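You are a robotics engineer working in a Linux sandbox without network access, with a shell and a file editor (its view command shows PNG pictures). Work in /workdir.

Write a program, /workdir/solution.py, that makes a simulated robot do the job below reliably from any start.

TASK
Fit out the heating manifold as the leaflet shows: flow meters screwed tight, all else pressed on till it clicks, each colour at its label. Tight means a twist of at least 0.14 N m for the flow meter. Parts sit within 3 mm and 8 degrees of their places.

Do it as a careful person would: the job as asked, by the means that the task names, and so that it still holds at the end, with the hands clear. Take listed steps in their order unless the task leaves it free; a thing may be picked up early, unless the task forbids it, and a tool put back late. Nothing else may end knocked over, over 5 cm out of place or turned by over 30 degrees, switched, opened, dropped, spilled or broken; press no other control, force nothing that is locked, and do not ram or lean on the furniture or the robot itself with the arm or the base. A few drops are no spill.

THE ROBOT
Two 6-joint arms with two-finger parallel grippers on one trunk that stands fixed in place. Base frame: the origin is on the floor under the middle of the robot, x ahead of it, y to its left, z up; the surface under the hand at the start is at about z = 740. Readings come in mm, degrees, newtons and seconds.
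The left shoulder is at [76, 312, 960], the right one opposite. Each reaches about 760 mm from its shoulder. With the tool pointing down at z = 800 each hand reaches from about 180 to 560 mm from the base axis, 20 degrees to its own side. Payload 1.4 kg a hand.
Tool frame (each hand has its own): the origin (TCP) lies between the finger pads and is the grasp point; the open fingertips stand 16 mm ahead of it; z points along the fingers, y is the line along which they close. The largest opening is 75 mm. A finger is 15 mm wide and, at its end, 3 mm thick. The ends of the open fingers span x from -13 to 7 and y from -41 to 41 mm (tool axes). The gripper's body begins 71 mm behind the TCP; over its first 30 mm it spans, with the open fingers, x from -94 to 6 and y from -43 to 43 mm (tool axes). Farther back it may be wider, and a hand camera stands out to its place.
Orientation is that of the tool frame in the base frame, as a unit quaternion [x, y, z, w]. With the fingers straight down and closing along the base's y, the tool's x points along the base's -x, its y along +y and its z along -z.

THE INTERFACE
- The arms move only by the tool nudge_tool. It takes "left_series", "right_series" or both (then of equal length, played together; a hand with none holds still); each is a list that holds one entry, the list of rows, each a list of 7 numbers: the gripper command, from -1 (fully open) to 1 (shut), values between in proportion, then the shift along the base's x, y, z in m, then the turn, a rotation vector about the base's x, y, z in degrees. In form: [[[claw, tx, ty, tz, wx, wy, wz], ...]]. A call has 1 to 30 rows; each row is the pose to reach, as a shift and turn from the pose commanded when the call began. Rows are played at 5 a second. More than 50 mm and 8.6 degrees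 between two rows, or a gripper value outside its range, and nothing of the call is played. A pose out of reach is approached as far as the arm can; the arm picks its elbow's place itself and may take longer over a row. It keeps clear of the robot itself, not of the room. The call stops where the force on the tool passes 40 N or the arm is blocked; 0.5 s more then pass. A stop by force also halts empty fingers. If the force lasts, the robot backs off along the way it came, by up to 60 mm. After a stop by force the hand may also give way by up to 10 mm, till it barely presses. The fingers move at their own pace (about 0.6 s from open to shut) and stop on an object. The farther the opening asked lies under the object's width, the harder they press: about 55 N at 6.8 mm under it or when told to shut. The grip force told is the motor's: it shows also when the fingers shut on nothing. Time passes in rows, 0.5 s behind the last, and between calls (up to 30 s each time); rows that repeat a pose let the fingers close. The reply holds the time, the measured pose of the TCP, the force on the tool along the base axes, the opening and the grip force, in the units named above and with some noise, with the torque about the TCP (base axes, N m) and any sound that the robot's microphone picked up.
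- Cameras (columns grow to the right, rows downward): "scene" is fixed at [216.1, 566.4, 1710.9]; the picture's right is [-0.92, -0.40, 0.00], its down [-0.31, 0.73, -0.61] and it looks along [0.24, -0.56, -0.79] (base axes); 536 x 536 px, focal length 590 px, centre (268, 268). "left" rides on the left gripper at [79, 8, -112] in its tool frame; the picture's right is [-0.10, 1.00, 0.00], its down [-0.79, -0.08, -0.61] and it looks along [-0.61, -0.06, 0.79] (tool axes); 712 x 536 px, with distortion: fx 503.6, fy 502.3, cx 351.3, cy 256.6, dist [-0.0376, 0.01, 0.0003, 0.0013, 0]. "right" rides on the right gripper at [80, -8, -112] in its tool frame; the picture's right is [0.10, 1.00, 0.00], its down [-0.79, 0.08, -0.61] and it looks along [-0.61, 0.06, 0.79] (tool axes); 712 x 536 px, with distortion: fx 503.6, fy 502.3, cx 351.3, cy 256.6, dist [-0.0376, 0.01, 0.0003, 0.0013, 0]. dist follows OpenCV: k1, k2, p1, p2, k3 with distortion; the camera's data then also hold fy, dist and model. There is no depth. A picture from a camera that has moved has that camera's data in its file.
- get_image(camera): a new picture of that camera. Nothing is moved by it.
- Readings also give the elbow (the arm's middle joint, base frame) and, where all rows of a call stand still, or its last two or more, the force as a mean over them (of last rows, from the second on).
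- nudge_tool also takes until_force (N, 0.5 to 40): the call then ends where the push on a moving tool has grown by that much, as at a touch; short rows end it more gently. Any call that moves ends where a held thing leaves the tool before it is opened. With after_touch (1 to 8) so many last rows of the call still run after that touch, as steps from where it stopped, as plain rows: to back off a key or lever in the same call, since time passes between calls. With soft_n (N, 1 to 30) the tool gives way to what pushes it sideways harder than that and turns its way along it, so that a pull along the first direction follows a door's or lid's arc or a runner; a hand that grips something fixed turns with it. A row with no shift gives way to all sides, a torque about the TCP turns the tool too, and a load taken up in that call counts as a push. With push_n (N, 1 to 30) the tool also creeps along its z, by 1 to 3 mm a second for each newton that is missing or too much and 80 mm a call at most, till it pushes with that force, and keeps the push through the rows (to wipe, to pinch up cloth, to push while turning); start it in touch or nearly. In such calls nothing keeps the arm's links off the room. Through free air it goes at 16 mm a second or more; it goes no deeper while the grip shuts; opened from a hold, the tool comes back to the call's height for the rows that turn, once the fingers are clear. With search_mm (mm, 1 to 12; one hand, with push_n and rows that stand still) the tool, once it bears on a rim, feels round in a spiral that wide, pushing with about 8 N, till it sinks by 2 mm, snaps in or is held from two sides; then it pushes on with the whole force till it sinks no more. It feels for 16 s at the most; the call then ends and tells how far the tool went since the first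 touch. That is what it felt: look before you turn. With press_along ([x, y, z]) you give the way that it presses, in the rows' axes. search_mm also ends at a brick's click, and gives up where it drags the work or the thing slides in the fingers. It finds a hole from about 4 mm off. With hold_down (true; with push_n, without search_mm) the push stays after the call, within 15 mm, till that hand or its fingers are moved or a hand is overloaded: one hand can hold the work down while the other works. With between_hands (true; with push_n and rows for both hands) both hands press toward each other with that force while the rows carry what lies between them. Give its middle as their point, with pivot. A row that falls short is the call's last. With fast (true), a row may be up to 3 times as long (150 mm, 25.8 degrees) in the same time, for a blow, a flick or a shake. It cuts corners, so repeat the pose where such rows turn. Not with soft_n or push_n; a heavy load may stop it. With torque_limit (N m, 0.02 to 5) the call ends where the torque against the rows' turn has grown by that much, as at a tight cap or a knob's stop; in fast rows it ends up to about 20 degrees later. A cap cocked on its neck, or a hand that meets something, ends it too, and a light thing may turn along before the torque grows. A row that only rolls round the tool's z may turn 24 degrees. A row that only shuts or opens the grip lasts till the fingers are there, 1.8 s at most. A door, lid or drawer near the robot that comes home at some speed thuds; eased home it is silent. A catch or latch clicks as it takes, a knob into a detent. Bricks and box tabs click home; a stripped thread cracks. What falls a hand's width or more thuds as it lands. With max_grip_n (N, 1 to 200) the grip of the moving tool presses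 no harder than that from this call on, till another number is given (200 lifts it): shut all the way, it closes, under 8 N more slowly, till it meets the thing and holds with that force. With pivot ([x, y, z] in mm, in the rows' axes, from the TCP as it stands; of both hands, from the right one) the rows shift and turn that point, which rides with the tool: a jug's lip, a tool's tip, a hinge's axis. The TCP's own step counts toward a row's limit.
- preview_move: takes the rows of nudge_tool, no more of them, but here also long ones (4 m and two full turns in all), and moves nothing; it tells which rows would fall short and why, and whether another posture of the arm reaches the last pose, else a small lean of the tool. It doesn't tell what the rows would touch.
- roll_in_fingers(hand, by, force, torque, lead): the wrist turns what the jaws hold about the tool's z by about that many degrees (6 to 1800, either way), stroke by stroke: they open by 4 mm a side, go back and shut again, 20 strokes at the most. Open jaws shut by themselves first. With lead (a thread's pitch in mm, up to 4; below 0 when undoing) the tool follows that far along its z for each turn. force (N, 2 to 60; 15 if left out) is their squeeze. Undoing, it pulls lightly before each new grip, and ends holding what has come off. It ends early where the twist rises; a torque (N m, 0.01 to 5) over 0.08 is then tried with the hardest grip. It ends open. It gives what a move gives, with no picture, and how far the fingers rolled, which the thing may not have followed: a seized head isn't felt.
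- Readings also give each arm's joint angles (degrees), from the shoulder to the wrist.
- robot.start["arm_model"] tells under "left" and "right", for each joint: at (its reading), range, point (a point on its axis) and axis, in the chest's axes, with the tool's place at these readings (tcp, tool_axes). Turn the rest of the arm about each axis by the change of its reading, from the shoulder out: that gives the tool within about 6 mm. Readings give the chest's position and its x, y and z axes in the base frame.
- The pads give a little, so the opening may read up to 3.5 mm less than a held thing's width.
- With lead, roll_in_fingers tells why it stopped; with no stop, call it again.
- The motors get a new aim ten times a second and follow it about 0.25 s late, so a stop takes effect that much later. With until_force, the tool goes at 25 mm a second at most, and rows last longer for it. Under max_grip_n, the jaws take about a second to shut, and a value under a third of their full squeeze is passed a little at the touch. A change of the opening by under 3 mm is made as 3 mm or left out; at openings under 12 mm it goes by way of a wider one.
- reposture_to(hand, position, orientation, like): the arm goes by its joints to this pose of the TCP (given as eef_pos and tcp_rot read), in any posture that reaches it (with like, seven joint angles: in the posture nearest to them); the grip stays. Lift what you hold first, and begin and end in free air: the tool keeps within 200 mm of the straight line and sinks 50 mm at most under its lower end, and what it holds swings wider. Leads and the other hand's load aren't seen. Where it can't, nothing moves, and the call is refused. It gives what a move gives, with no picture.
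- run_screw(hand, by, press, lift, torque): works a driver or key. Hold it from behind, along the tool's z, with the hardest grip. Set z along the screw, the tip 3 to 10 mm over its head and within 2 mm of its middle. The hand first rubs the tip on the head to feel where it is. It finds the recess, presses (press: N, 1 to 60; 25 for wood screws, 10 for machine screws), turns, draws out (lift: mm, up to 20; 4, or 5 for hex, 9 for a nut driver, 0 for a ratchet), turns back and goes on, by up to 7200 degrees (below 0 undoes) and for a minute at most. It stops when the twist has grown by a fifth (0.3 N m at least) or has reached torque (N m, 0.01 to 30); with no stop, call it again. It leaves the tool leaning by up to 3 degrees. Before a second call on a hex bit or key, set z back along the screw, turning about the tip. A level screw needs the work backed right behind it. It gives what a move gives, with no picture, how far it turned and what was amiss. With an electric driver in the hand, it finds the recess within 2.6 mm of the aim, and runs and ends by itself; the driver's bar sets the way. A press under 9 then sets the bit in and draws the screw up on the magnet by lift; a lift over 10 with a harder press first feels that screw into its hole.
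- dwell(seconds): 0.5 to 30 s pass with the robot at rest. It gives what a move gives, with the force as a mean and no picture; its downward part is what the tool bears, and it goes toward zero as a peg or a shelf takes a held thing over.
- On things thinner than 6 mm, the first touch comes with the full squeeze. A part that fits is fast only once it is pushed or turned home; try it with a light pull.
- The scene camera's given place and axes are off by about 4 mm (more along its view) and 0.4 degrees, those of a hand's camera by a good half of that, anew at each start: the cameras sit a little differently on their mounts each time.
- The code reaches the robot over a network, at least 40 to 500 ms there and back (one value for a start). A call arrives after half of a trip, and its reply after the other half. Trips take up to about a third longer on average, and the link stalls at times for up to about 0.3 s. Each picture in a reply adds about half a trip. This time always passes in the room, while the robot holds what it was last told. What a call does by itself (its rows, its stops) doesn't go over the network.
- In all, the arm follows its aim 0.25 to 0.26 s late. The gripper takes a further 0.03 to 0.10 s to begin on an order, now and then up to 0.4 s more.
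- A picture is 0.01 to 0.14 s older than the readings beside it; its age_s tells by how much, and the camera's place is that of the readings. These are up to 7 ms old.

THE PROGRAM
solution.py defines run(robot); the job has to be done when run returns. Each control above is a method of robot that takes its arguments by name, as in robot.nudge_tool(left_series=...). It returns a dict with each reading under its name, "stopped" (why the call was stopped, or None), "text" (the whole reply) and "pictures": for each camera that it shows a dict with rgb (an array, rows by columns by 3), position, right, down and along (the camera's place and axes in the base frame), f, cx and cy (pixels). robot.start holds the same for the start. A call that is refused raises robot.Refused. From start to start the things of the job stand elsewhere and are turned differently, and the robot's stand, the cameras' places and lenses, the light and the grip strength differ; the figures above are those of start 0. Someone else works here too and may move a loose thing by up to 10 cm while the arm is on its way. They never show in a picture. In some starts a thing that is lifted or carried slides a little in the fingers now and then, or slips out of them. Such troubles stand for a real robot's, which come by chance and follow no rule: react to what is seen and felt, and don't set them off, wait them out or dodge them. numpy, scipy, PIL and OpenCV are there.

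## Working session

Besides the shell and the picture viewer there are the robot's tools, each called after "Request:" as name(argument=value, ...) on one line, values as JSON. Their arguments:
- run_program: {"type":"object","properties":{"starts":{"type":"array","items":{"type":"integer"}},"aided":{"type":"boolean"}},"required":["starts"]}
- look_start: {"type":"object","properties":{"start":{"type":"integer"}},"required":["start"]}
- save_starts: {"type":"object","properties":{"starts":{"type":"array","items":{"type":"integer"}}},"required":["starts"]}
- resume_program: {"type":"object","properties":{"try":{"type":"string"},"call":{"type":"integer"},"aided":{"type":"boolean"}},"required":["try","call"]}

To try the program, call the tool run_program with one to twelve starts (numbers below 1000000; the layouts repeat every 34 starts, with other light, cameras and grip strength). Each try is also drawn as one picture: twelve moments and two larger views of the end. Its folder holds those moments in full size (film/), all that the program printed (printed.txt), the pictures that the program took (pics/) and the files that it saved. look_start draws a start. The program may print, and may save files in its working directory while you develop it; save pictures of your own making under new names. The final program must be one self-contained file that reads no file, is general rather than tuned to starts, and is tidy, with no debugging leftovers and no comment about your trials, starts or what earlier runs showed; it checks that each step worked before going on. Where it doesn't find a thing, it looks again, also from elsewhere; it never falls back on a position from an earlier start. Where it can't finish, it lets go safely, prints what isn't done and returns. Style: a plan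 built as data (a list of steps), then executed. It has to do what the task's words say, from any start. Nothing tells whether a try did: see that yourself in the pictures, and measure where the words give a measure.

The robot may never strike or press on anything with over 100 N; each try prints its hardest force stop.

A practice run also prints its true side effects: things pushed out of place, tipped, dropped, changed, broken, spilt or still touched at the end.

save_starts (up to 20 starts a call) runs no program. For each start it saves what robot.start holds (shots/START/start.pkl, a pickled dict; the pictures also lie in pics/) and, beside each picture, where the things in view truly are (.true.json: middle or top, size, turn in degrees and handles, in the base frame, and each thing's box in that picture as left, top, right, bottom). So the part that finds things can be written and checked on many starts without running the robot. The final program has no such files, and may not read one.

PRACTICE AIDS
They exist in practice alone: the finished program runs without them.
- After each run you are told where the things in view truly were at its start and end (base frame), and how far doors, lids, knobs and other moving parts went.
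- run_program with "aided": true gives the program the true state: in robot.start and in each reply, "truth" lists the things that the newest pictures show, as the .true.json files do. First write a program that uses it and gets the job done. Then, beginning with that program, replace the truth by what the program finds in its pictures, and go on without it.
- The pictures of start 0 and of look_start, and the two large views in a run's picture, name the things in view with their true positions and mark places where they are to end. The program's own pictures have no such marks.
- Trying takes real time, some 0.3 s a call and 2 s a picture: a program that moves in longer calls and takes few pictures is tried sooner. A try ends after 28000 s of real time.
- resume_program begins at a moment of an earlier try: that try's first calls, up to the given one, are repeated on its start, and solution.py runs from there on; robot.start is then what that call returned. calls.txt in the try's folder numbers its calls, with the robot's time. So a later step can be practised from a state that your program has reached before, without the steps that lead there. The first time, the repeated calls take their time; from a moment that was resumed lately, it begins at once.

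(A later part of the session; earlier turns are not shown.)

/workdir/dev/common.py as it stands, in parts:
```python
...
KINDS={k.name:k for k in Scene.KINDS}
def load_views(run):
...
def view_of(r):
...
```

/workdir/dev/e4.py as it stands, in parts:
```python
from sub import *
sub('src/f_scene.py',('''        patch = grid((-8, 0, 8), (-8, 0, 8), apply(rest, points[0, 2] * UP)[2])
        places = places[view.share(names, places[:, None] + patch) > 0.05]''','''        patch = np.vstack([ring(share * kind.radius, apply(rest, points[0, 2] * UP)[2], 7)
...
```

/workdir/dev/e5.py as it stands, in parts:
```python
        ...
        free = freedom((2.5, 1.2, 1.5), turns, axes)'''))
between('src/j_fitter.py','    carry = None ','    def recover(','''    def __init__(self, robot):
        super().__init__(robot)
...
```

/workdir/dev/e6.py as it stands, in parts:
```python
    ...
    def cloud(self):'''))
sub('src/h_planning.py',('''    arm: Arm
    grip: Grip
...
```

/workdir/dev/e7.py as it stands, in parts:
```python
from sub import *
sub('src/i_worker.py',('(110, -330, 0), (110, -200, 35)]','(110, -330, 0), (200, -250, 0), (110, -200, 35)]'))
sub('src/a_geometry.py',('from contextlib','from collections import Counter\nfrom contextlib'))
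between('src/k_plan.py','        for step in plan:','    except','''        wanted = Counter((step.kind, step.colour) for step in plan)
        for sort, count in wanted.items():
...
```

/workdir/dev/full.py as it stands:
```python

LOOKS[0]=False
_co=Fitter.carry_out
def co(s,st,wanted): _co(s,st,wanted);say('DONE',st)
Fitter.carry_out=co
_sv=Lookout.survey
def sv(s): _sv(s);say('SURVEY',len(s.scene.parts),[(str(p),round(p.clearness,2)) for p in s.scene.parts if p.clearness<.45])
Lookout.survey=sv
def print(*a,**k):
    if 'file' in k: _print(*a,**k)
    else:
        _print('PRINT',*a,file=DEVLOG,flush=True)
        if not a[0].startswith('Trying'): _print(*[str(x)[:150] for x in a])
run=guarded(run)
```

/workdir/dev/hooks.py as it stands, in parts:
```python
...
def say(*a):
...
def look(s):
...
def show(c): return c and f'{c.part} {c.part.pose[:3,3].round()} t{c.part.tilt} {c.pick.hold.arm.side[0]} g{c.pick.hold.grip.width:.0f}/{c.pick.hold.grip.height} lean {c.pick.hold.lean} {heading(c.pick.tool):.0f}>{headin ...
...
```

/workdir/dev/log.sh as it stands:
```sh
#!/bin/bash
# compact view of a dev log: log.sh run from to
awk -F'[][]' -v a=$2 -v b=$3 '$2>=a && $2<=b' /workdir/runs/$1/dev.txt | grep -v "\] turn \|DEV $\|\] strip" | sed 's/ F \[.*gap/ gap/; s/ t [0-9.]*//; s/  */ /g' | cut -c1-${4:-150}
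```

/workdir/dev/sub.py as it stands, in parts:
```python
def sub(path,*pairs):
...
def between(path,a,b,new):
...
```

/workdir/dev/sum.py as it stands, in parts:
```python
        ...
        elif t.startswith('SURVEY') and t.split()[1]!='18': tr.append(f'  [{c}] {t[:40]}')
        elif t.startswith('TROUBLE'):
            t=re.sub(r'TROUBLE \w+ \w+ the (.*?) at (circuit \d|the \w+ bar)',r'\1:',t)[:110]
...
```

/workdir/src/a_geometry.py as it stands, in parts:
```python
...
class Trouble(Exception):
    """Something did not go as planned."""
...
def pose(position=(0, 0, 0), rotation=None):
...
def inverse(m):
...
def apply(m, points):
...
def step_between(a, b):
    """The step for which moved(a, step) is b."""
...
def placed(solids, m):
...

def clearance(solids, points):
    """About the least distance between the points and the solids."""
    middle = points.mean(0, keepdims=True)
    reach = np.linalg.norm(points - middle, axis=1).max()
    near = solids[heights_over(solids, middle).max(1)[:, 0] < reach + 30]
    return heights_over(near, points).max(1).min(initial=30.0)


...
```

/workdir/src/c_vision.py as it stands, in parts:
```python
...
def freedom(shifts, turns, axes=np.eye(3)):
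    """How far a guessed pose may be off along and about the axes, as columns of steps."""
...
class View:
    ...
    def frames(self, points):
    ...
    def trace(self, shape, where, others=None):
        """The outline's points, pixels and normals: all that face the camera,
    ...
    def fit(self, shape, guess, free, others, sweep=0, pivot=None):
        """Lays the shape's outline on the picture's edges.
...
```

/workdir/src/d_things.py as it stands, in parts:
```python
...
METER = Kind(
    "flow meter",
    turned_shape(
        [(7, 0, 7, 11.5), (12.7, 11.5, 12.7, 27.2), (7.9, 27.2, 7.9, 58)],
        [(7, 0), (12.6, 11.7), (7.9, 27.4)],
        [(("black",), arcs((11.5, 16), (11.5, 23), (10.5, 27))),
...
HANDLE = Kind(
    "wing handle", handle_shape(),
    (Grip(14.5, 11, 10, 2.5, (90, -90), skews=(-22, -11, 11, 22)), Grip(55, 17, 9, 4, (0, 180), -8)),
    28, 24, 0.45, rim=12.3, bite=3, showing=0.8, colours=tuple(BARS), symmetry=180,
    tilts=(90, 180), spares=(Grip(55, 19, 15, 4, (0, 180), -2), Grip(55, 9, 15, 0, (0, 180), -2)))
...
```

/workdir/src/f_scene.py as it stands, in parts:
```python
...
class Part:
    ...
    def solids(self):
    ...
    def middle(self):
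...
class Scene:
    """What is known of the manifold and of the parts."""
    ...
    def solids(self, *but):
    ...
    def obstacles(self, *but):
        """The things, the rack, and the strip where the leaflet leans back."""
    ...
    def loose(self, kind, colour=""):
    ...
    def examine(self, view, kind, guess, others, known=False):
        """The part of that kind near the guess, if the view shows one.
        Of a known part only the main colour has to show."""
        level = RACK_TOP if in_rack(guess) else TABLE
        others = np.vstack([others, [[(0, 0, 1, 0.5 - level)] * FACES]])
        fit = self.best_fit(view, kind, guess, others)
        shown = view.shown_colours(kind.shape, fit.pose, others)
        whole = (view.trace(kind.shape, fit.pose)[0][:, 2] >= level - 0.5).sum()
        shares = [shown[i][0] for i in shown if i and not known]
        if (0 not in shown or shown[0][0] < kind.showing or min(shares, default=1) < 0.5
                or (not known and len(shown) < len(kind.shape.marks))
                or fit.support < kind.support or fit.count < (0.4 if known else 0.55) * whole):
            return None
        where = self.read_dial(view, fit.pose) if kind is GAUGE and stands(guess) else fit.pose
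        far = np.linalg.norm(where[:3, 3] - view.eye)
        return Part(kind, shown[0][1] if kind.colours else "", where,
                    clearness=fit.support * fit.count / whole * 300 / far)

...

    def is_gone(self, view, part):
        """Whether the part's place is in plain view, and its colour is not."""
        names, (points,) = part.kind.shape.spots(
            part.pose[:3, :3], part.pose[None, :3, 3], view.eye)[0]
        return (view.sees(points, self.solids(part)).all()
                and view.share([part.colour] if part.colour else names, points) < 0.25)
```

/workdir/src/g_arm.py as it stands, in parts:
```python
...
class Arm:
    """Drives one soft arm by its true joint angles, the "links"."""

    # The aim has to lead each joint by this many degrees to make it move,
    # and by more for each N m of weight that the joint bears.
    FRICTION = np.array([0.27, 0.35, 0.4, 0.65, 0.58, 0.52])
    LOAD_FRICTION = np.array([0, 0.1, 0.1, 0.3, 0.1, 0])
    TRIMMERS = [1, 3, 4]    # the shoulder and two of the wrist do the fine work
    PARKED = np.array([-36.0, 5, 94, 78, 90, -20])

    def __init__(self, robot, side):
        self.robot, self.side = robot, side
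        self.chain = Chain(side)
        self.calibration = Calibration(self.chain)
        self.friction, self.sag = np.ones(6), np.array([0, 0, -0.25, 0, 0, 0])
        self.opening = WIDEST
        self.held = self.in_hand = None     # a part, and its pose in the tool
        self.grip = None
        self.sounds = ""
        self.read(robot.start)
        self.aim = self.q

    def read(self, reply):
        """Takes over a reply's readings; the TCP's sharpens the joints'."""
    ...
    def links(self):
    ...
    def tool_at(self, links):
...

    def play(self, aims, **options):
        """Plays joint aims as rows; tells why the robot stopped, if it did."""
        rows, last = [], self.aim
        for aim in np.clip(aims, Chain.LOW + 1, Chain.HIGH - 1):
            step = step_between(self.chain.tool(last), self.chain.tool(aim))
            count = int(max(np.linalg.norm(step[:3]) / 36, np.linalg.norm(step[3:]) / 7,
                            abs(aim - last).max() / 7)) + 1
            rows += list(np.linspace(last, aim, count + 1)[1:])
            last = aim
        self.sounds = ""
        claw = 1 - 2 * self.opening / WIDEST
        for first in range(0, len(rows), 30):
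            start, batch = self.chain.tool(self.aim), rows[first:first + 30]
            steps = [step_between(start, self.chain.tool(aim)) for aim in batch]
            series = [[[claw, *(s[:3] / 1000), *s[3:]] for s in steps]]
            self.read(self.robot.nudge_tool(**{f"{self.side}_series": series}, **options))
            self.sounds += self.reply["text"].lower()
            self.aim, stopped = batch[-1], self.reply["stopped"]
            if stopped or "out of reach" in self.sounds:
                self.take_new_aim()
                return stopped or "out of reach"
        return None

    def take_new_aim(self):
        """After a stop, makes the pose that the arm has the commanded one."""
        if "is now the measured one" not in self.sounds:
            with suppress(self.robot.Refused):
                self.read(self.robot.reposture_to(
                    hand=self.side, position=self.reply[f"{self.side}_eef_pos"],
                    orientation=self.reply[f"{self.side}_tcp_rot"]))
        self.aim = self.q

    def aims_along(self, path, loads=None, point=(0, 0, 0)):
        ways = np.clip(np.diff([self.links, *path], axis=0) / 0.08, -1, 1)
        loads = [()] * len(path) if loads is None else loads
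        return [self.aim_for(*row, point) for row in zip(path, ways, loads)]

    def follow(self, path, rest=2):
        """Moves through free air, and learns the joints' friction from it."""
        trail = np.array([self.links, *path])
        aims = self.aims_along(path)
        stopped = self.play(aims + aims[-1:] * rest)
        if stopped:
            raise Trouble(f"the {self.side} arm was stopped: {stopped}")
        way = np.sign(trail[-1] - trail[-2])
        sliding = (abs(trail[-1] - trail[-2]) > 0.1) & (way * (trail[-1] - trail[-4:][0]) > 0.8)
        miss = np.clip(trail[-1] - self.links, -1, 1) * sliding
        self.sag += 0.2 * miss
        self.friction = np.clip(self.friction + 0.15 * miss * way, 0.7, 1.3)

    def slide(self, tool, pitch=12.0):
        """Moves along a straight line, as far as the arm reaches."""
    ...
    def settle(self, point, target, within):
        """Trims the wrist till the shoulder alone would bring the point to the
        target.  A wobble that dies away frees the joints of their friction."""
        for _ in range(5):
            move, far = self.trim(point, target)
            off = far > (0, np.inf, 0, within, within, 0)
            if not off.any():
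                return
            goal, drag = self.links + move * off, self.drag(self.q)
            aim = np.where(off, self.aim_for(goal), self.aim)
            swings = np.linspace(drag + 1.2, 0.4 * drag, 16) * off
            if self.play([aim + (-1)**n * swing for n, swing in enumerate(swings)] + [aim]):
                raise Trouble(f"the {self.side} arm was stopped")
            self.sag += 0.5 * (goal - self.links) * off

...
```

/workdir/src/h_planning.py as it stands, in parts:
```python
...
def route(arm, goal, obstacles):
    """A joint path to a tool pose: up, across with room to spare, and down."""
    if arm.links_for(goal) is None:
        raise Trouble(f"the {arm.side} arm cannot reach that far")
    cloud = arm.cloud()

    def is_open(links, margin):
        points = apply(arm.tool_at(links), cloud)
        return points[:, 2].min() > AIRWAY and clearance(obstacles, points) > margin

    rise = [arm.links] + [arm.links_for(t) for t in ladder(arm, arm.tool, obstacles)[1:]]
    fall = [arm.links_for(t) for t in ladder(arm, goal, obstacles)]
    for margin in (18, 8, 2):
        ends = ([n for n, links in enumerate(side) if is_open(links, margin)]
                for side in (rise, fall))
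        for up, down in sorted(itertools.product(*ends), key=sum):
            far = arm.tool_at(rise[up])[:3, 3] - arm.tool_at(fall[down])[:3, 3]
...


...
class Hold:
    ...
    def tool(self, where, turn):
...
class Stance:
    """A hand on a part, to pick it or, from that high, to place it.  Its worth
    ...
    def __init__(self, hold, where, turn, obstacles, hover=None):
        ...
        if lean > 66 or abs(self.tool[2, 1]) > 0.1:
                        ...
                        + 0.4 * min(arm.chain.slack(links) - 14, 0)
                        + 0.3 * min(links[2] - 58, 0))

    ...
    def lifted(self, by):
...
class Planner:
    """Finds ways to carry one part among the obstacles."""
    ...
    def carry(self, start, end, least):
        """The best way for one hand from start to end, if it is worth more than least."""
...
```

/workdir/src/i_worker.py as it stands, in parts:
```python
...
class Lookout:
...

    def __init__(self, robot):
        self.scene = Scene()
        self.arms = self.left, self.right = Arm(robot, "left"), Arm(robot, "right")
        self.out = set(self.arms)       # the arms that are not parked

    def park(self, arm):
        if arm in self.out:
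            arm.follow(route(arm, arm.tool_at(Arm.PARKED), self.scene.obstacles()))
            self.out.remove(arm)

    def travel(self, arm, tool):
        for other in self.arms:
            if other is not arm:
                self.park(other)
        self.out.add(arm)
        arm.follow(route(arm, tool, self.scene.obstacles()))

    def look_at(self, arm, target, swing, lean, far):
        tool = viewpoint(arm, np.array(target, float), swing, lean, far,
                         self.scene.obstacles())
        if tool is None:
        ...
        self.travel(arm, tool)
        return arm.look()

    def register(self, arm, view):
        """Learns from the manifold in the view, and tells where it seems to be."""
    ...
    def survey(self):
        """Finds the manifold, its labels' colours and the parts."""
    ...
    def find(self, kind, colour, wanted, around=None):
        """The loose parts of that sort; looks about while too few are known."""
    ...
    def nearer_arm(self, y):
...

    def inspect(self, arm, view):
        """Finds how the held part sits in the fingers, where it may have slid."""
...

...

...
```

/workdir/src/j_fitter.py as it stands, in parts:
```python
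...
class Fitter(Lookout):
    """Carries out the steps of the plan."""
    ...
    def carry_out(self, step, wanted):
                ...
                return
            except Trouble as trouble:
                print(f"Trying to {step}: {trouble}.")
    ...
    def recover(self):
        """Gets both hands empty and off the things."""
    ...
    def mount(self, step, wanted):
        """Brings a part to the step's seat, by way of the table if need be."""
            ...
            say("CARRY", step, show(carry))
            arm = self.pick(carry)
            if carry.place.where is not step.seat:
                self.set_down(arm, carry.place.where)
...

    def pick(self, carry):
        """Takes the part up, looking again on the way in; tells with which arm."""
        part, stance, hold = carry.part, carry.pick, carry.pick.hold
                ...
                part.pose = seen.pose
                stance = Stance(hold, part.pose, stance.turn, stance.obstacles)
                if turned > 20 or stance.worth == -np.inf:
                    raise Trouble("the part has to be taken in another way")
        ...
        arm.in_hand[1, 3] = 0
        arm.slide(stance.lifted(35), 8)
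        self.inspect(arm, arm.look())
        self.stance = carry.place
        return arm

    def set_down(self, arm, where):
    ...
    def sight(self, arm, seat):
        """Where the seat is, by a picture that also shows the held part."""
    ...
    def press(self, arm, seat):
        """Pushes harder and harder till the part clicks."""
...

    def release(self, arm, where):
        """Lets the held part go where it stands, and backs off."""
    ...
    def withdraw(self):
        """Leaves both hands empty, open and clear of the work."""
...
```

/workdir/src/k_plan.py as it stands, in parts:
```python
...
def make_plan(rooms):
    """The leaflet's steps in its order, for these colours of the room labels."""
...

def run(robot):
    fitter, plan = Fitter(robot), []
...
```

```bash
cd /workdir/dev && cp -r ../src ../tmp/src_025 && python - <<'E'
from sub import *
sub('src/g_arm.py',
('''            if stopped or "out of reach" in self.sounds:
                self.take_new_aim()
''','''            if stopped or "out of reach" in self.sounds:
                self.anchor()
'''),
('self.sag += 0.2 * miss\n','self.learn_sag(0.2 * miss)\n'),
('self.sag += 0.5 * (goal - self.links) * off','self.learn_sag(0.5 * (goal - self.links) * off)'),
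('np.ones(6), np.array([0, 0, -0.25, 0, 0, 0])','np.ones(6), self.SAG'),
('''    TRIMMERS = [''','''    SAG = np.array([0, 0, -0.25, 0, 0, 0])     # what is left to make up for at rest
    TRIMMERS = ['''),
('''    def play(self, aims''','''    def learn_sag(self, more):
        self.sag = np.clip(self.sag + more, self.SAG - 0.7, self.SAG + 0.7)

    def play(self, aims'''))
between('src/g_arm.py','    def take_new_aim','    def aims_along','''    def anchor(self):
        """Makes the pose that the arm has the commanded one, which the rows count
        from.  A stop or the edge of the arm's reach shifts that pose unseen."""
        self.aim, tool = self.q, self.chain.tool(self.q)
        with suppress(self.robot.Refused):
            self.read(self.robot.reposture_to(
                hand=self.side, position=tool[:3, 3].tolist(),
                orientation=Rotation.from_matrix(tool[:3, :3]).as_quat().tolist(),
                like=list(self.reply[f"{self.side}_joint angles"])))

''')
sub('src/i_worker.py',
('''            arm.follow(route(arm, arm.tool_at(Arm.PARKED)''','''            arm.anchor()
            arm.follow(route(arm, arm.tool_at(Arm.PARKED)'''),
('''        self.out.add(arm)
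''','''        self.out.add(arm)
        arm.anchor()
'''))
sub('src/a_geometry.py',
('def clearance(solids, points):\n    """About the least distance between the points and the solids."""','def clearance(solids, points, enough=30.0):\n    """About the least distance between the points and the solids, up to enough."""'),
('< reach + 30]','< reach + enough]'),('min(initial=30.0)','min(initial=enough)'))
sub('src/h_planning.py',
('clearance(obstacles, points) > margin','clearance(obstacles, points, margin) >= margin'),
('for margin in (18, 8, 2):','for margin in (40, 28, 18, 8, 2):'),
('''                        + 0.3 * min(links[2] - 58, 0))''','''                        + 0.3 * min(links[2] - 58, 0) - 0.5 * max(lean - 38, 0) * bool(hover))'''))
sub('src/f_scene.py',
('''        Of a known part only the main colour has to show."""''','''        Of a known part only the main colour has to show, and less clearly."""'''),
('''        if (0 not in shown or shown[0][0] < kind.showing or min(shares, default=1) < 0.5
                or (not known and len(shown) < len(kind.shape.marks))
                or fit.support < kind.support or fit.count < (0.4 if known else 0.55) * whole):''',
'''        least = (0.6, 0.85, 0.4) if known else (1, 1, 0.55)
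        if (0 not in shown or shown[0][0] < least[0] * kind.showing
                or fit.support < least[1] * kind.support or fit.count < least[2] * whole
                or min(shares, default=1) < 0.5
                or (not known and len(shown) < len(kind.shape.marks))):'''))
E
(timeout 560 python testplan.py 14 22 > ../tmp/p1.txt & timeout 560 python testplan.py 20 13 > ../tmp/p2.txt; wait); cat ../tmp/p1.txt ../tmp/p2.txt | cut -c1-140
```

```text
layout 14
14    flow meter [-147.00  310.00  747.00] t0 l g25/21 lean 18 -12>-38 w -9.7 to [-50.00  82.50] t0 3s 
14    flow meter [ 20.00 391.00 747.00] t0 l g25/21 lean 26 4>-45 w -11.3 to [-50.00  27.50] t0 2s 
14    flow meter [-91.00 337.00 747.00] t0 l g25/21 lean 34 -4>-53 w -13.7 to [-50.00 -27.50] t0 1s 
14    flow meter [-35.00 364.00 747.00] t0 l g25/21 lean 38 11>-60 w -20.3 to [-50.00 -82.50] t0 0s 
14    lock collar [  -9.00 -235.00  740.00] t0 r g33/13 lean 22 -2>45 w -5.9 to [-50.00  82.50] t0 1s 
14    lock collar [-167.00 -189.00  740.00] t0 r g33/13 lean 18 8>53 w -5.4 to [-50.00  27.50] t0 1s 
14    lock collar [ -72.00 -253.00  740.00] t0 r g33/13 lean 10 -7>-0 w -4.2 to [-50.00 -27.50] t0 1s 
14    lock collar [ 149.00 -102.00  740.00] t0 r g33/13 lean 38 40>15 steep w -31.3 to [-50.00 -82.50] t0 1s 
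14    green valve head [-218.00 -298.00  740.00] t0 r g42/42 lean 42 -50>30 w -14.0 to [50.00 82.50] t0 0s 
14    yellow valve head [ 233.00 -247.00  740.00] t0 r g42/42 lean 62 -0>45 steep w -17.9 to [-150.00   70.00] t0 1s 
14    yellow valve head [-150.00   70.00  740.00] t0 r g42/42 lean 38 45>45 w -10.6 to [50.00 27.50] t0 1s 
14    purple valve head [  46.00 -292.00  740.00] t0 r g42/42 lean 34 -10>45 w -9.8 to [ 50.00 -27.50] t0 1s 
14    orange valve head [-119.00 -335.00  740.00] t0 r g42/42 lean 34 -18>45 w -9.7 to [ 50.00 -82.50] t0 1s 
14    blue thermometer [-117.00  391.00  747.00] t0 l g40/20 lean 34 -12>-38 w -13.4 to [ 50.00 142.50] t0 0s 
14    red thermometer [-173.00  364.00  747.00] t0 l g40/20 lean 14 4>-22 w -7.6 to [-50.00 142.50] t0 1s 
14    blue wing handle [  99.00 -364.00  740.00] t0 r g55/17 lean 34 10>135 w -21.6 to [-225.00  120.00] t0 8s 
14    blue wing handle [-225.00  120.00  740.00] t0 l g55/17 lean 30 -45>-0 w -21.6 to [ 50.00 202.50] t0 0s 
14    red wing handle [ -57.00 -328.00  740.00] t0 r g14/11 lean 10 -88>90 w -7.1 to [-225.00   70.00] t0 2s 
14    red wing handle [-225.00   70.00  740.00] t0 l g14/11 lean 10 -90>-90 w -6.8 to [-50.00 202.50] t0 0s 
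14    air vent [-61.00 419.00 747.00] t0 l g32/33 lean 10 4>-45 w -6.7 to [-185.00   70.00] t0 3s 
14    air vent [-185.00   70.00  740.00] t0 r g32/39 lean 26 45>15 w -6.7 to [  50.00 -137.50] t0 1s 
14    air vent [ -6.00 446.00 747.00] t0 l g32/33 lean 10 11>-45 w -2.7 to [-185.00   70.00] t0 2s 
14    air vent [-185.00   70.00  740.00] t0 r g32/33 lean 10 45>15 w -2.7 to [ -50.00 -137.50] t0 1s 
layout 22
22    flow meter [-119.00  319.00  747.00] t0 l g25/21 lean 18 -10>-38 w -9.7 to [-50.00  82.50] t0 2s 
22    flow meter [ 66.00 336.00 747.00] t0 l g25/21 lean 26 -3>-45 w -11.3 to [-50.00  27.50] t0 2s 
22    flow meter [-58.00 325.00 747.00] t0 l g25/21 lean 34 -10>-53 w -13.7 to [-50.00 -27.50] t0 1s 
22    flow meter [  4.00 330.00 747.00] t0 l g25/21 lean 38 -3>-60 w -19.9 to [-50.00 -82.50] t0 0s 
22    lock collar [ -85.00 -226.00  740.00] t0 r g33/13 lean 22 1>45 w -5.9 to [-50.00  82.50] t0 1s 
22    lock collar [-149.00 -126.00  740.00] t0 r g33/13 lean 18 14>53 w -5.5 to [-50.00  27.50] t0 1s 
22    lock collar [  19.00 -224.00  740.00] t0 r g33/13 lean 10 -60>-0 w -6.5 to [-50.00 -27.50] t0 1s 
22    lock collar [ 138.00 -152.00  740.00] t0 r g33/13 lean 30 13>15 steep w -21.1 to [-50.00 -82.50] t0 0s 
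22    green valve head [  34.00 -289.00  740.00] t0 r g42/42 lean 42 -9>30 w -12.7 to [50.00 82.50] t0 0s 
22    yellow valve head [-107.00 -324.00  740.00] t0 r g42/42 lean 38 -16>45 w -10.5 to [50.00 27.50] t0 0s 
22    purple valve head [ -34.00 -306.00  740.00] t0 r g42/42 lean 34 -9>45 w -9.7 to [ 50.00 -27.50] t0 1s 
22    orange valve head [ 194.00 -298.00  740.00] t0 r g42/42 lean 50 -9>38 w -22.0 to [ 50.00 -82.50] t0 0s 
22    blue thermometer [-63.00 384.00 747.00] t0 l g40/20 lean 34 -33>-38 w -14.2 to [ 50.00 142.50] t0 0s 
22    red thermometer [-125.00  379.00  747.00] t0 l g40/20 lean 14 -3>-8 w -8.1 to [-50.00 142.50] t0 0s 
22    blue wing handle [ 111.00 -398.00  740.00] t0 r g55/17 lean 38 -33>135 w -21.6 to [-225.00  120.00] t0 7s 
22    blue wing handle [-225.00  120.00  740.00] t0 l g55/17 lean 30 -45>-0 w -21.6 to [ 50.00 202.50] t0 0s 
22    red wing handle [ -15.00 -426.00  740.00] t0 r g14/11 lean 10 -102>75 w -7.9 to [-225.00   70.00] t0 2s 
22    red wing handle [-225.00   70.00  740.00] t0 l g14/11 lean 10 -105>-90 w -7.4 to [-50.00 202.50] t0 0s 
22    air vent [ -1.00 391.00 747.00] t0 l g32/33 lean 10 5>-45 w -6.7 to [-185.00   70.00] t0 4s 
22    air vent [-185.00   70.00  740.00] t0 r g32/39 lean 26 45>15 w -6.7 to [  50.00 -137.50] t0 1s 
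22    air vent [ 61.00 397.00 747.00] t0 l g32/33 lean 22 5>-45 w -5.7 to [-150.00   70.00] t0 2s 
22    air vent [-150.00   70.00  740.00] t0 r g32/39 lean 10 53>15 w -3.1 to [ -50.00 -137.50] t0 1s 
layout 20
20    flow meter [-72.00 344.00 747.00] t0 l g25/21 lean 18 -4>-38 w -9.7 to [-50.00  82.50] t0 4s 
20    flow meter [-20.00 309.00 747.00] t0 l g25/21 lean 26 -12>-45 w -11.4 to [-50.00  27.50] t0 2s 
20    flow meter [-123.00  378.00  747.00] t0 l g25/21 lean 34 3>-53 w -13.7 to [-50.00 -27.50] t0 1s 
20    flow meter [-175.00  413.00  747.00] t0 l g25/21 lean 38 3>-60 w -19.9 to [-50.00 -82.50] t0 0s 
20    lock collar [-179.00 -198.00  740.00] t0 r g33/13 lean 22 4>45 w -5.9 to [-50.00  82.50] t0 1s 
20    lock collar [ -40.00 -229.00  740.00] t0 r g33/13 lean 18 9>53 w -5.8 to [-50.00  27.50] t0 1s 
20    lock collar [  14.00 -251.00  740.00] t0 r g33/13 lean 14 -64>-0 w -7.2 to [-50.00 -27.50] t0 1s 
20    lock collar [ 132.00 -237.00  740.00] t0 r g33/13 lean 38 2>15 w -9.7 to [-50.00 -82.50] t0 0s 
20    green valve head [-189.00 -323.00  740.00] t0 r g42/42 lean 42 -22>30 w -12.7 to [50.00 82.50] t0 0s 
20    yellow valve head [ -79.00 -305.00  740.00] t0 r g42/42 lean 38 -10>45 w -10.5 to [50.00 27.50] t0 1s 
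20    purple valve head [ 132.00 -338.00  740.00] t0 r g42/42 lean 38 -11>45 w -11.0 to [ 50.00 -27.50] t0 0s 
20    orange valve head [  24.00 -311.00  740.00] t0 r g42/42 lean 34 -10>45 w -9.7 to [ 50.00 -82.50] t0 1s 
20    blue thermometer [-90.00 428.00 747.00] t0 l g40/20 lean 38 -56>-22 w -16.9 to [ 50.00 142.50] t0 0s 
20    red thermometer [-141.00  463.00  747.00] t0 l g40/20 lean 14 -4>30 w -10.2 to [-50.00 142.50] t0 0s 
20    blue wing handle [ 168.00 -411.00  740.00] t0 r g14/11 lean 50 -43>45 w -32.5 to [-185.00   70.00] t0 2s 
20    blue wing handle [-185.00   70.00  740.00] t0 l g55/17 lean 30 -45>-0 w -21.6 to [ 50.00 202.50] t0 0s 
20    red wing handle [ -70.00 -416.00  740.00] t0 r g14/11 lean 10 -83>90 w -6.8 to [-225.00   70.00] t0 2s 
20    red wing handle [-225.00   70.00  740.00] t0 l g14/11 lean 10 -90>-90 w -6.8 to [-50.00 202.50] t0 0s 
20    air vent [-37.00 395.00 747.00] t0 l g32/33 lean 10 3>-45 w -6.7 to [-185.00   70.00] t0 4s 
20    air vent [-185.00   70.00  740.00] t0 r g32/39 lean 26 45>15 w -6.7 to [  50.00 -137.50] t0 1s 
20    air vent [ 15.00 360.00 747.00] t0 l g32/33 lean 10 -4>-45 w -2.7 to [-185.00   70.00] t0 2s 
20    air vent [-185.00   70.00  740.00] t0 r g32/33 lean 10 45>15 w -2.7 to [ -50.00 -137.50] t0 1s 
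layout 13
13    flow meter [ 30.00 353.00 747.00] t0 l g25/21 lean 18 -3>-38 w -9.7 to [-50.00  82.50] t0 2s 
13    flow meter [-30.00 340.00 747.00] t0 l g25/21 lean 26 -3>-45 w -11.3 to [-50.00  27.50] t0 1s 
13    flow meter [ 91.00 365.00 747.00] t0 l g25/21 lean 34 -3>-53 w -13.7 to [-50.00 -27.50] t0 1s 
13    flow meter [152.00 378.00 747.00] t0 l g25/21 lean 42 -3>-67 w -21.0 to [-50.00 -82.50] t0 0s 
13    lock collar [-201.00 -135.00  740.00] t0 r g33/13 lean 22 18>45 w -5.9 to [-50.00  82.50] t0 1s 
13    lock collar [  21.00 -233.00  740.00] t0 r g33/13 lean 18 -4>53 w -5.5 to [-50.00  27.50] t0 1s 
13    lock collar [ -74.00 -220.00  740.00] t0 r g33/13 lean 10 -56>-0 w -6.4 to [-50.00 -27.50] t0 1s 
13    lock collar [156.00 -97.00 740.00] t0 r g33/13 lean 46 44>45 steep w -21.7 to [-185.00   70.00] t0 1s 
13    lock collar [-185.00   70.00  740.00] t0 r g33/13 lean 10 45>15 w -2.6 to [-50.00 -82.50] t0 1s 
13    green valve head [ 175.00 -196.00  740.00] t0 r g42/42 lean 46 1>30 w -16.3 to [50.00 82.50] t0 0s 
13    yellow valve head [  39.00 -321.00  740.00] t0 r g42/42 lean 38 -14>45 w -10.6 to [50.00 27.50] t0 1s 
13    purple valve head [ -58.00 -295.00  740.00] t0 r g42/42 lean 34 -11>45 w -9.7 to [ 50.00 -27.50] t0 1s 
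13    orange valve head [-191.00 -265.00  740.00] t0 r g42/42 lean 34 -10>45 w -9.8 to [ 50.00 -82.50] t0 1s 
13    blue thermometer [ 18.00 412.00 747.00] t0 l g40/20 lean 34 -26>-38 w -14.1 to [ 50.00 142.50] t0 0s 
13    red thermometer [-43.00 399.00 747.00] t0 l g40/20 lean 14 -10>-22 w -7.9 to [-50.00 142.50] t0 0s 
13    blue wing handle [ -39.00 -406.00  740.00] t0 r g14/11 lean 10 -69>45 w -21.6 to [-225.00  120.00] t0 9s 
13    blue wing handle [-225.00  120.00  740.00] t0 l g55/17 lean 30 -45>-0 w -21.6 to [ 50.00 202.50] t0 0s 
13    red wing handle [-132.00 -332.00  740.00] t0 r g14/11 lean 10 -105>75 w -7.4 to [-225.00   70.00] t0 1s 
13    red wing handle [-225.00   70.00  740.00] t0 l g14/11 lean 10 -105>-90 w -7.4 to [-50.00 202.50] t0 0s 
13    air vent [ 79.00 425.00 747.00] t0 l g32/33 lean 26 4>-45 w -6.7 to [-185.00   70.00] t0 2s 
13    air vent [-185.00   70.00  740.00] t0 r g32/39 lean 26 45>15 w -6.7 to [  50.00 -137.50] t0 1s 
13    air vent [140.00 438.00 747.00] t0 l g32/39 lean 38 4>-45 w -10.1 to [-150.00   70.00] t0 1s 
13    air vent [-150.00   70.00  740.00] t0 r g32/39 lean 10 53>15 w -3.1 to [ -50.00 -137.50] t0 1s 
```

```bash
cd /workdir/dev && cat > t26.py <<'E'
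from common import *
def measure(v,sc,part,m):
    kind=part.kind;others=placed(sc.solids(part),m);g=m@part.pose
    fit=v.fit(kind.shape,g,freedom((.5,.5,3),(4,4,5*(kind is HANDLE))),others,8)
    whole=len(v.trace(kind.shape,fit.pose)[0]);s=step_between(g,fit.pose)
    return fit,s[2],np.linalg.norm(s[3:5]),fit.count/whole,np.linalg.norm(part.middle-v.eye)
R=[]
for run in sys.argv[1:]:
    V=load_views(run)
    for i,r in enumerate(V):
        m=r.get('manifold')
        if m is None: continue
        sc=Scene();sc.parts=[Part(KINDS[n],c,p,s) for n,c,p,s in r['parts']];v=None
        if r['held']: sc.parts.append(Part(KINDS[r['held'][0]],'',inverse(m)@r['tool']@r['held'][1]))
        for p in sc.parts:
            if p.state!='fast' or p.kind is METER: continue
            v=v or view_of(r)
            if not v.frames(apply(m,[p.middle]))[0]: continue
            fit,z,t,share,far=measure(v,sc,p,m)
            if share>.45: R.append((run,i,p.kind.name,tuple(p.pose[:2,3]),fit.support,z,t,share,far))
pickle.dump(R,open('../tmp/t26.pkl','wb'))
for k in Scene.KINDS[1:]:
    A=np.array([r[4:] for r in R if r[2]==k.name and not(r[0]=='025_start54' and r[3]==(50,-82.5) and r[1]>100)])
    if len(A): print(k.name,len(A),'sup',np.percentile(A[:,0],[2,10,50]),'z',np.percentile(A[:,1],[0,5,50,95,100]),'tilt',np.percentile(A[:,2],[50,95,100]))
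print([np.round(r[4:],1).tolist() for r in R if r[0]=='025_start54' and r[3]==(50,-82.5) and r[1]>100][:8])
E
python t26.py 025_start54 025_start81 025_start90
```

```text
lock collar 50 sup [0.61 0.64 0.71] z [0.19 0.25 0.56 0.73 0.74] tilt [0.38 0.63 0.73]
valve head 68 sup [0.55 0.61 0.67] z [-0.37 -0.07  0.31  0.55  1.14] tilt [0.70 1.72 2.16]
thermometer 14 sup [0.72 0.74 0.79] z [0.10 0.18 0.58 0.88 1.11] tilt [0.58 0.86 0.92]
wing handle 2 sup [0.48 0.48 0.52] z [0.29 0.31 0.50 0.69 0.71] tilt [1.32 1.59 1.63]
[[0.7, 2.5, 5.9, 1.0, 203.3], [0.7, 2.7, 6.1, 1.0, 188.4], [0.7, 2.6, 5.0, 0.9, 244.8], [0.7, 3.0, 5.4, 0.7, 241.1], [0.6, 2.9, 5.8, 0.5, 232.7], [0.6, 2.7, 5.5, 0.5, 231.3], [0.6, 2.7, 4.8, 0.5, 230.8], [0.7, 2.7, 5.2, 0.7, 232.6]]
```

```bash
cd /workdir/dev && python - <<'E'
from sub import *
sub('src/f_scene.py',
('''    def is_gone(self''','''    def fitted_state(self, view, manifold, part):
        """Whether a fitted part is "fast", only "seated" or "gone", if the view tells."""
        kind, home = part.kind, manifold @ part.pose
        fit = view.fit(kind.shape, home, freedom((0.5, 0.5, 3), (4, 4, 5 * (kind is HANDLE))),
                       placed(self.solids(part), manifold), 13)
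        if fit.count < 0.6 * len(view.trace(kind.shape, fit.pose)[0]):
            return None
        if fit.support < 0.85 * kind.support:
            return "gone" if fit.support < 0.5 * kind.support else None
        off = step_between(home, fit.pose)
        return "fast" if off[2] < 1.8 and np.linalg.norm(off[3:5]) < 3.8 else "seated"

    def is_gone(self'''))
between('src/j_fitter.py','    def __init__(self, robot):','            except Trouble as trouble:','''    def __init__(self, robot):
        super().__init__(robot)
        self.carry = None       # the one that is under way
        self.stance = None      # the end of it that the hand is working at
        self.shunned = []       # the tool poses at which there was trouble
        self.last_seen = None   # where the part in hand, or next to be, was last

    def carry_out(self, step, wanted):
        """Does one step; wanted parts of its sort should still be loose."""
        self.shunned = []
        self.last_seen = step.part and step.seat[:3, 3]
        for _ in range(8):
            try:
                self.recover()
                if step.part not in self.scene.parts:
                    self.mount(step, wanted)
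                if step.part.state == "seated":
                    (self.tighten if step.fastening == "screw in" else self.press_again)(step)
                return
''')
sub('src/j_fitter.py',
('''            arm = self.pick(carry)
''','''            arm = self.grasp(carry)
            arm.slide(self.stance.lifted(35), 8)
            self.inspect(arm, arm.look())
            self.stance = carry.place
'''),
('''    def pick(self, carry):
        """Takes the part up, looking again on the way in; tells with which arm."""''','''    def grasp(self, carry):
        """Takes hold of the part, looking again on the way in; tells with which arm."""'''),
('''        arm.slide(stance.lifted(35), 8)
        self.inspect(arm, arm.look())
        self.stance = carry.place
        return arm
''','''        return arm
'''),
('''                stance = Stance(hold, part.pose, stance.turn, stance.obstacles)
''','''                self.stance = stance = Stance(hold, part.pose, stance.turn, stance.obstacles)
'''),
('''    def release(self''','''    def press_again(self, step):
        """Presses on a part that has come up from its seat."""
        planner = Planner(self.arms, step.part, self.scene.obstacles(step.part), self.shunned)
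        self.carry = planner.carry(step.seat, step.seat, -np.inf)
        if self.carry is None:
            raise Trouble("no hand can get at the part")
        arm = self.grasp(self.carry)
        self.press(arm, self.sight(arm, step.seat))
        self.release(arm, step.seat)
        step.part.state = "fast"

    def release(self'''))
sub('src/i_worker.py',
('''    def inspect(self''','''    def review(self, parts):
        """Looks over the fitted parts, and notes which are no longer home."""
        states = {part: [] for part in parts}
        for swing, part in itertools.product((0, 30, -30), parts):
            if "fast" not in states[part]:
                arm = self.nearer_arm(part.middle[1])
                view = self.look_at(arm, part.middle, swing, 20, 250)
                manifold = view and self.register(arm, view)
                for other in parts if manifold is not None else ():
                    states[other].append(self.scene.fitted_state(view, manifold, other))
        say("REVIEW", [(str(p), [s for s in seen if s]) for p, seen in states.items() if "fast" not in seen or "seated" in seen or "gone" in seen], len(states[parts[0]]))
        for part, seen in states.items():
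            if "fast" not in seen and ("seated" in seen or seen.count("gone") > 1):
                part.state = "seated"
                if "seated" not in seen:
                    self.scene.parts.remove(part)

    def inspect(self'''))
between('src/k_plan.py','def run(robot)',None,'''def still_wanted(plan):
    """How many parts of each sort the plan still needs."""
    return Counter((step.kind, step.colour) for step in plan if not step.done)


def run(robot):
    fitter, plan = Fitter(robot), []
    try:
        fitter.survey()
        plan = make_plan(fitter.scene.rooms)
        for sort, count in still_wanted(plan).items():
            fitter.find(*sort, count)
        for _ in range(3):
            for step in plan:
                if not step.done:
                    fitter.carry_out(step, still_wanted(plan)[step.kind, step.colour])
            fitter.review([step.part for step in plan if step.fastening == "press on"])
            if not still_wanted(plan):
                break
    except (Trouble, robot.Refused) as trouble:
        print(f"Stopped: {trouble}.")
    fitter.withdraw()
    undone = [str(step) for step in plan if not step.done] if plan else ["the whole job"]
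    print(f"Not done: {'; '.join(undone)}." if undone else "The manifold is fitted out.")
''')
sub('dev/sum.py',("        elif t.startswith('TROUBLE'):","        elif t.startswith('REVIEW'): tr.append(f'  [{c}] {t[:250]}')\n        elif t.startswith('TROUBLE'):"))
E
cd .. && ./mk.sh hooks.py full.py && grep -n "pick(" src/*.py dev/hooks.py dev/full.py
```

```text
(no output)
```

Request:
run_program(starts=[116,122,124,115])

```text
start 116: the program ran to its end; ended at 1377 s after 582 calls; force stops 0; side effects: none; picture: runs/027_start116/film.png
truly, at the start (base frame, mm): flow meter middle [388.0, 233.0, 777.0], turned -64.0 degrees; flow meter middle [444.0, 260.0, 777.0], turned -64.0 degrees; flow meter middle [500.0, 287.0, 777.0], turned -64.0 degrees; flow meter middle [555.0, 315.0, 777.0], turned -64.0 degrees; lock collar middle [369.0, -266.0, 750.0], turned -127.0 degrees; lock collar middle [464.0, -330.0, 750.0], turned -52.0 degrees; lock collar middle [684.0, -179.0, 750.0], turned -88.0 degrees; lock collar middle [526.0, -311.0, 750.0], turned -92.0 degrees; valve head middle [581.0, -369.0, 766.0], turned -85.0 degrees; valve head middle [318.0, -375.0, 766.0], turned -73.0 degrees; valve head middle [768.0, -323.0, 766.0], turned -105.0 degrees; valve head middle [416.0, -412.0, 766.0], turned -86.0 degrees; pipe thermometer middle [362.0, 287.0, 759.0], turned -64.0 degrees; pipe thermometer middle [417.0, 314.0, 759.0], turned -64.0 degrees; wing handle middle [478.0, -405.0, 752.0], turned -88.0 degrees; wing handle middle [634.0, -441.0, 752.0], turned -80.0 degrees
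truly, at the end (base frame, mm): flow meter middle [485.0, -50.0, 834.0], turned -95.0 degrees; flow meter middle [485.0, 5.0, 834.0], turned -89.0 degrees; flow meter middle [485.0, -160.0, 834.0], turned -137.0 degrees; flow meter middle [485.0, -105.0, 834.0], turned -130.0 degrees; lock collar middle [485.0, 5.0, 824.0], turned -90.0 degrees; lock collar middle [485.0, -105.0, 824.0], turned -44.0 degrees; lock collar middle [684.0, -179.0, 750.0], turned -88.0 degrees; lock collar middle [485.0, -50.0, 824.0], turned -40.0 degrees; valve head middle [581.0, -369.0, 766.0], turned -85.0 degrees; valve head middle [318.0, -375.0, 766.0], turned -73.0 degrees; valve head middle [768.0, -323.0, 766.0], turned -105.0 degrees; valve head middle [416.0, -412.0, 766.0], turned -86.0 degrees; pipe thermometer middle [362.0, 287.0, 759.0], turned -64.0 degrees; pipe thermometer middle [417.0, 314.0, 759.0], turned -64.0 degrees; wing handle middle [478.0, -405.0, 752.0], turned -88.0 degrees; wing handle middle [634.0, -441.0, 752.0], turned -80.0 degrees
Stopped: gave up trying to press on the lock collar at circuit 4.
Not done: press on the lock collar at circuit 4; press on the green valve head at circuit 1; press on the yellow valve head at circuit 2; press on the

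start 122: the program ran to its end; ended at 2472 s after 995 calls; force stops 1, the hardest at 40 N; side effects: none; picture: runs/027_start122/film.png
truly, at the start (base frame, mm): flow meter middle [360.0, 336.0, 777.0], turned -124.0 degrees; flow meter middle [412.0, 301.0, 777.0], turned -124.0 degrees; flow meter middle [463.0, 267.0, 777.0], turned -124.0 degrees; flow meter middle [515.0, 232.0, 777.0], turned -124.0 degrees; lock collar middle [356.0, -275.0, 750.0], turned -116.0 degrees; lock collar middle [495.0, -306.0, 750.0], turned -81.0 degrees; lock collar middle [549.0, -328.0, 750.0], turned -87.0 degrees; lock collar middle [667.0, -314.0, 750.0], turned -111.0 degrees; valve head middle [559.0, -388.0, 766.0], turned -92.0 degrees; valve head middle [346.0, -400.0, 766.0], turned -59.0 degrees; valve head middle [667.0, -415.0, 766.0], turned -63.0 degrees; valve head middle [456.0, -382.0, 766.0], turned -92.0 degrees; pipe thermometer middle [394.0, 386.0, 759.0], turned -124.0 degrees; pipe thermometer middle [445.0, 351.0, 759.0], turned -124.0 degrees; wing handle middle [465.0, -493.0, 752.0], turned -83.0 degrees; wing handle middle [703.0, -488.0, 752.0], turned -65.0 degrees
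truly, at the end (base frame, mm): flow meter middle [485.0, -50.0, 834.0], turned 170.0 degrees; flow meter middle [485.0, 5.0, 834.0], turned -159.0 degrees; flow meter middle [485.0, -160.0, 834.0], turned 179.0 degrees; flow meter middle [485.0, -105.0, 834.0], turned -169.0 degrees; lock collar middle [485.0, 5.0, 824.0], turned -79.0 degrees; lock collar middle [485.0, -50.0, 824.0], turned -35.0 degrees; lock collar middle [485.0, -105.0, 824.0], turned -147.0 degrees; lock collar middle [485.0, -160.0, 824.0], turned -95.0 degrees; valve head middle [585.0, 5.0, 864.0], turned -54.0 degrees; valve head middle [585.0, -50.0, 864.0], turned 9.0 degrees; valve head middle [585.0, -105.0, 864.0], turned -10.0 degrees; valve head middle [585.0, -160.0, 864.0], turned -32.0 degrees; pipe thermometer middle [485.0, 65.0, 817.0], turned -91.0 degrees; pipe thermometer middle [585.0, 65.0, 853.0], turned -91.0 degrees; wing handle middle [485.0, 125.0, 818.0], turned 90.0 degrees; wing handle middle [585.0, 125.0, 854.0], turned 90.0 degrees
The manifold is fitted out.

start 124: the program ran to its end; ended at 2360 s after 1018 calls; force stops 0; side effects: none; picture: runs/027_start124/film.png
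truly, at the start (base frame, mm): flow meter middle [416.0, 242.0, 777.0], turned -85.0 degrees; flow meter middle [477.0, 248.0, 777.0], turned -85.0 degrees; flow meter middle [539.0, 253.0, 777.0], turned -85.0 degrees; flow meter middle [601.0, 259.0, 777.0], turned -85.0 degrees; lock collar middle [386.0, -203.0, 750.0], turned -54.0 degrees; lock collar middle [450.0, -303.0, 750.0], turned -96.0 degrees; lock collar middle [554.0, -301.0, 750.0], turned -90.0 degrees; lock collar middle [673.0, -229.0, 750.0], turned -100.0 degrees; valve head middle [569.0, -366.0, 766.0], turned -114.0 degrees; valve head middle [428.0, -401.0, 766.0], turned -121.0 degrees; valve head middle [729.0, -375.0, 766.0], turned -69.0 degrees; valve head middle [501.0, -383.0, 766.0], turned -84.0 degrees; pipe thermometer middle [410.0, 302.0, 759.0], turned -85.0 degrees; pipe thermometer middle [472.0, 307.0, 759.0], turned -85.0 degrees; wing handle middle [520.0, -503.0, 752.0], turned -102.0 degrees; wing handle middle [646.0, -475.0, 752.0], turned -123.0 degrees
truly, at the end (base frame, mm): flow meter middle [485.0, -50.0, 834.0], turned -123.0 degrees; flow meter middle [485.0, 5.0, 834.0], turned -129.0 degrees; flow meter middle [485.0, -105.0, 834.0], turned -130.0 degrees; flow meter middle [485.0, -160.0, 834.0], turned -145.0 degrees; lock collar middle [485.0, -50.0, 824.0], turned -10.0 degrees; lock collar middle [485.0, 5.0, 824.0], turned -51.0 degrees; lock collar middle [485.0, -105.0, 824.0], turned 38.0 degrees; lock collar middle [485.0, -160.0, 824.0], turned -92.0 degrees; valve head middle [585.0, 5.0, 864.0], turned -75.0 degrees; valve head middle [585.0, -50.0, 864.0], turned -60.0 degrees; valve head middle [585.0, -105.0, 864.0], turned -23.0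 degrees; valve head middle [585.0, -160.0, 864.0], turned -20.0 degrees; pipe thermometer middle [485.0, 65.0, 816.0], turned -91.0 degrees; pipe thermometer middle [585.0, 65.0, 853.0], turned -88.0 degrees; wing handle middle [485.0, 125.0, 818.0], turned 90.0 degrees; wing handle middle [585.0, 125.0, 854.0], turned 89.0 degrees
The manifold is fitted out.

start 115: the program ran to its end; ended at 2512 s after 1033 calls; force stops 0; side effects: none; picture: runs/027_start115/film.png
truly, at the start (base frame, mm): flow meter middle [505.0, 263.0, 777.0], turned -78.0 degrees; flow meter middle [565.0, 276.0, 777.0], turned -78.0 degrees; flow meter middle [626.0, 289.0, 777.0], turned -78.0 degrees; flow meter middle [687.0, 301.0, 777.0], turned -78.0 degrees; lock collar middle [334.0, -212.0, 750.0], turned -102.0 degrees; lock collar middle [691.0, -174.0, 750.0], turned -76.0 degrees; lock collar middle [556.0, -310.0, 750.0], turned -101.0 degrees; valve head middle [574.0, -397.0, 766.0], turned -119.0 degrees; valve head middle [344.0, -342.0, 766.0], turned -115.0 degrees; valve head middle [710.0, -273.0, 766.0], turned -104.0 degrees; valve head middle [478.0, -372.0, 766.0], turned -56.0 degrees; pipe thermometer middle [492.0, 322.0, 759.0], turned -78.0 degrees; pipe thermometer middle [553.0, 335.0, 759.0], turned -78.0 degrees; wing handle middle [403.0, -408.0, 752.0], turned -105.0 degrees; wing handle middle [496.0, -482.0, 752.0], turned -69.0 degrees; air vent middle [614.0, 347.0, 775.0], turned -78.0 degrees
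truly, at the end (base frame, mm): flow meter middle [485.0, -50.0, 834.0], turned -118.0 degrees; flow meter middle [485.0, 5.0, 834.0], turned -130.0 degrees; flow meter middle [485.0, -105.0, 834.0], turned -138.0 degrees; flow meter middle [485.0, -160.0, 834.0], turned -153.0 degrees; lock collar middle [485.0, 5.0, 824.0], turned -71.0 degrees; lock collar middle [485.0, -50.0, 824.0], turned -123.0 degrees; lock collar middle [485.0, -160.0, 824.0], turned -105.0 degrees; lock collar middle [485.0, -105.0, 824.0], turned -47.0 degrees; valve head middle [585.0, 5.0, 864.0], turned -82.0 degrees; valve head middle [585.0, -50.0, 864.0], turned -62.0 degrees; valve head middle [585.0, -105.0, 864.0], turned -66.0 degrees; valve head middle [585.0, -160.0, 864.0], turned -3.0 degrees; pipe thermometer middle [485.0, 65.0, 817.0], turned -91.0 degrees; pipe thermometer middle [585.0, 65.0, 853.0], turned -90.0 degrees; wing handle middle [485.0, 125.0, 818.0], turned 90.0 degrees; wing handle middle [585.0, 125.0, 854.0], turned 90.0 degrees
The manifold is fitted out.
```

```bash
cd /workdir/dev; python sum.py 027; ./log.sh 027_start116 555 600 170
```

```text
027_start115 me me(k2@279) me me(c2) co co co co(c2) he he he he ga ga ha(c2) ha(c2)(k3@920) ve(c2) ve(c2)
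  [386] flow meter: the right arm was stopped
  [1031] REVIEW [] 3
027_start116 me me(k2@273) me me co(p2) co(p2) co
  [579] lock collar: the part has to be taken in another way
  [579] lock collar: no hand can get at the part
027_start122 me me me me co co co co(p2) he he he he ga(p2) ga ha(c3)(k2@826) ha(c2)(k3@891)(p4) ve(c2) ve(c2)
  [740] >> heard: snap / stopped in row 11 (left hand): the arm was blocked; the commanded pose is now the measured one
  [773] blue wing handle: the part is not where it was
  [822] >> heard: snap / stopped in row 8 (left hand): the force on the tool passed its limit at 40 N (the readings are from after the sto
  [873] >> stopped in row 8 (left hand): the arm was blocked; the commanded pose is now the measured one
  [993] REVIEW [] 3
027_start124 me me me me co co(p2) co co he(p2) he he he(c2) ga ga ha(c2)(k3@839)(p2) ha(c2)(k3@907)(p8) ve(c2)(p2) ve(c2)
  [636] >> heard: snap / stopped in row 13 (right hand): the arm was blocked; the commanded pose is now the measured one
  [699] orange valve head: the part is not where it was
  [835] >> heard: snap / stopped in row 9 (left hand): the arm was blocked; the commanded pose is now the measured one
  [884] >> stopped in row 8 (left hand): the arm was blocked; the commanded pose is now the measured one
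  [894] >> stopped in row 8 (left hand): the arm was blocked; the commanded pose is now the measured one
  [1016] REVIEW [] 4
[557] at [-1.1 0.1 0.2 0.2 -0.2 -0.1] gap 47.0 grip 0.0
[558] shut [-1.2 -0.6 0.2 0.3 -0.2 -0.2] gap 32.4 grip 54.1
[560] held 61 [-0.1 -0.4 -0.6 -0.5 -0.0 0.0] 0.67 68 tilt 0.46 
[563] held 62 [ 0.0 -0.2 0.7 0.0 -0.1 0.0] 0.67 66 tilt 0.44 
[565] held 63 [-0.2 0.3 0.4 0.3 -0.5 0.0] 0.66 66 tilt 0.69 
[569] over [ 0.6 -0.1 2.2 0.0 -0.5 -0.1] gap 32.4 grip 53.9
[570] landed [ -1.5 -0.4 -11.5 -0.4 0.8 -0.0] gap 32.4 grip 53.8
[571] slid [-0.2 0.3 2.7 -0.1 -0.1 0.0] gap 32.4 grip 53.5
[572] >> heard: snap
[572] pushed 25 [-0.4 -0.0 0.8 -0.2 0.0 -0.0] gap 32.4 grip 53.8 None
[575] DONE press on the lock collar at circuit 3
[575] CARRY press on the lock collar at circuit 4 lock collar [ 148.0 -102.0 739.0] t0 r g33/13 lean 50 60>45 steep w -33.2 to [-185.0 70.0] t0
[579] pick 64 lock collar [0.9 1.6 0.1 0.0 0.0 0.0] 1.94 
[579] TROUBLE press on the lock collar at circuit 4 the part has to be taken in another way
[579] TROUBLE press on the lock collar at circuit 4 no hand can get at the part
[579] TROUBLE press on the lock collar at circuit 4 no hand can get at the part
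[579] TROUBLE press on the lock collar at circuit 4 no hand can get at the part
[579] TROUBLE press on the lock collar at circuit 4 no hand can get at the part
[579] TROUBLE press on the lock collar at circuit 4 no hand can get at the part
[579] TROUBLE press on the lock collar at circuit 4 no hand can get at the part
[579] TROUBLE press on the lock collar at circuit 4 no hand can get at the part
[582] real time 1101.78 cpu 52.59
```

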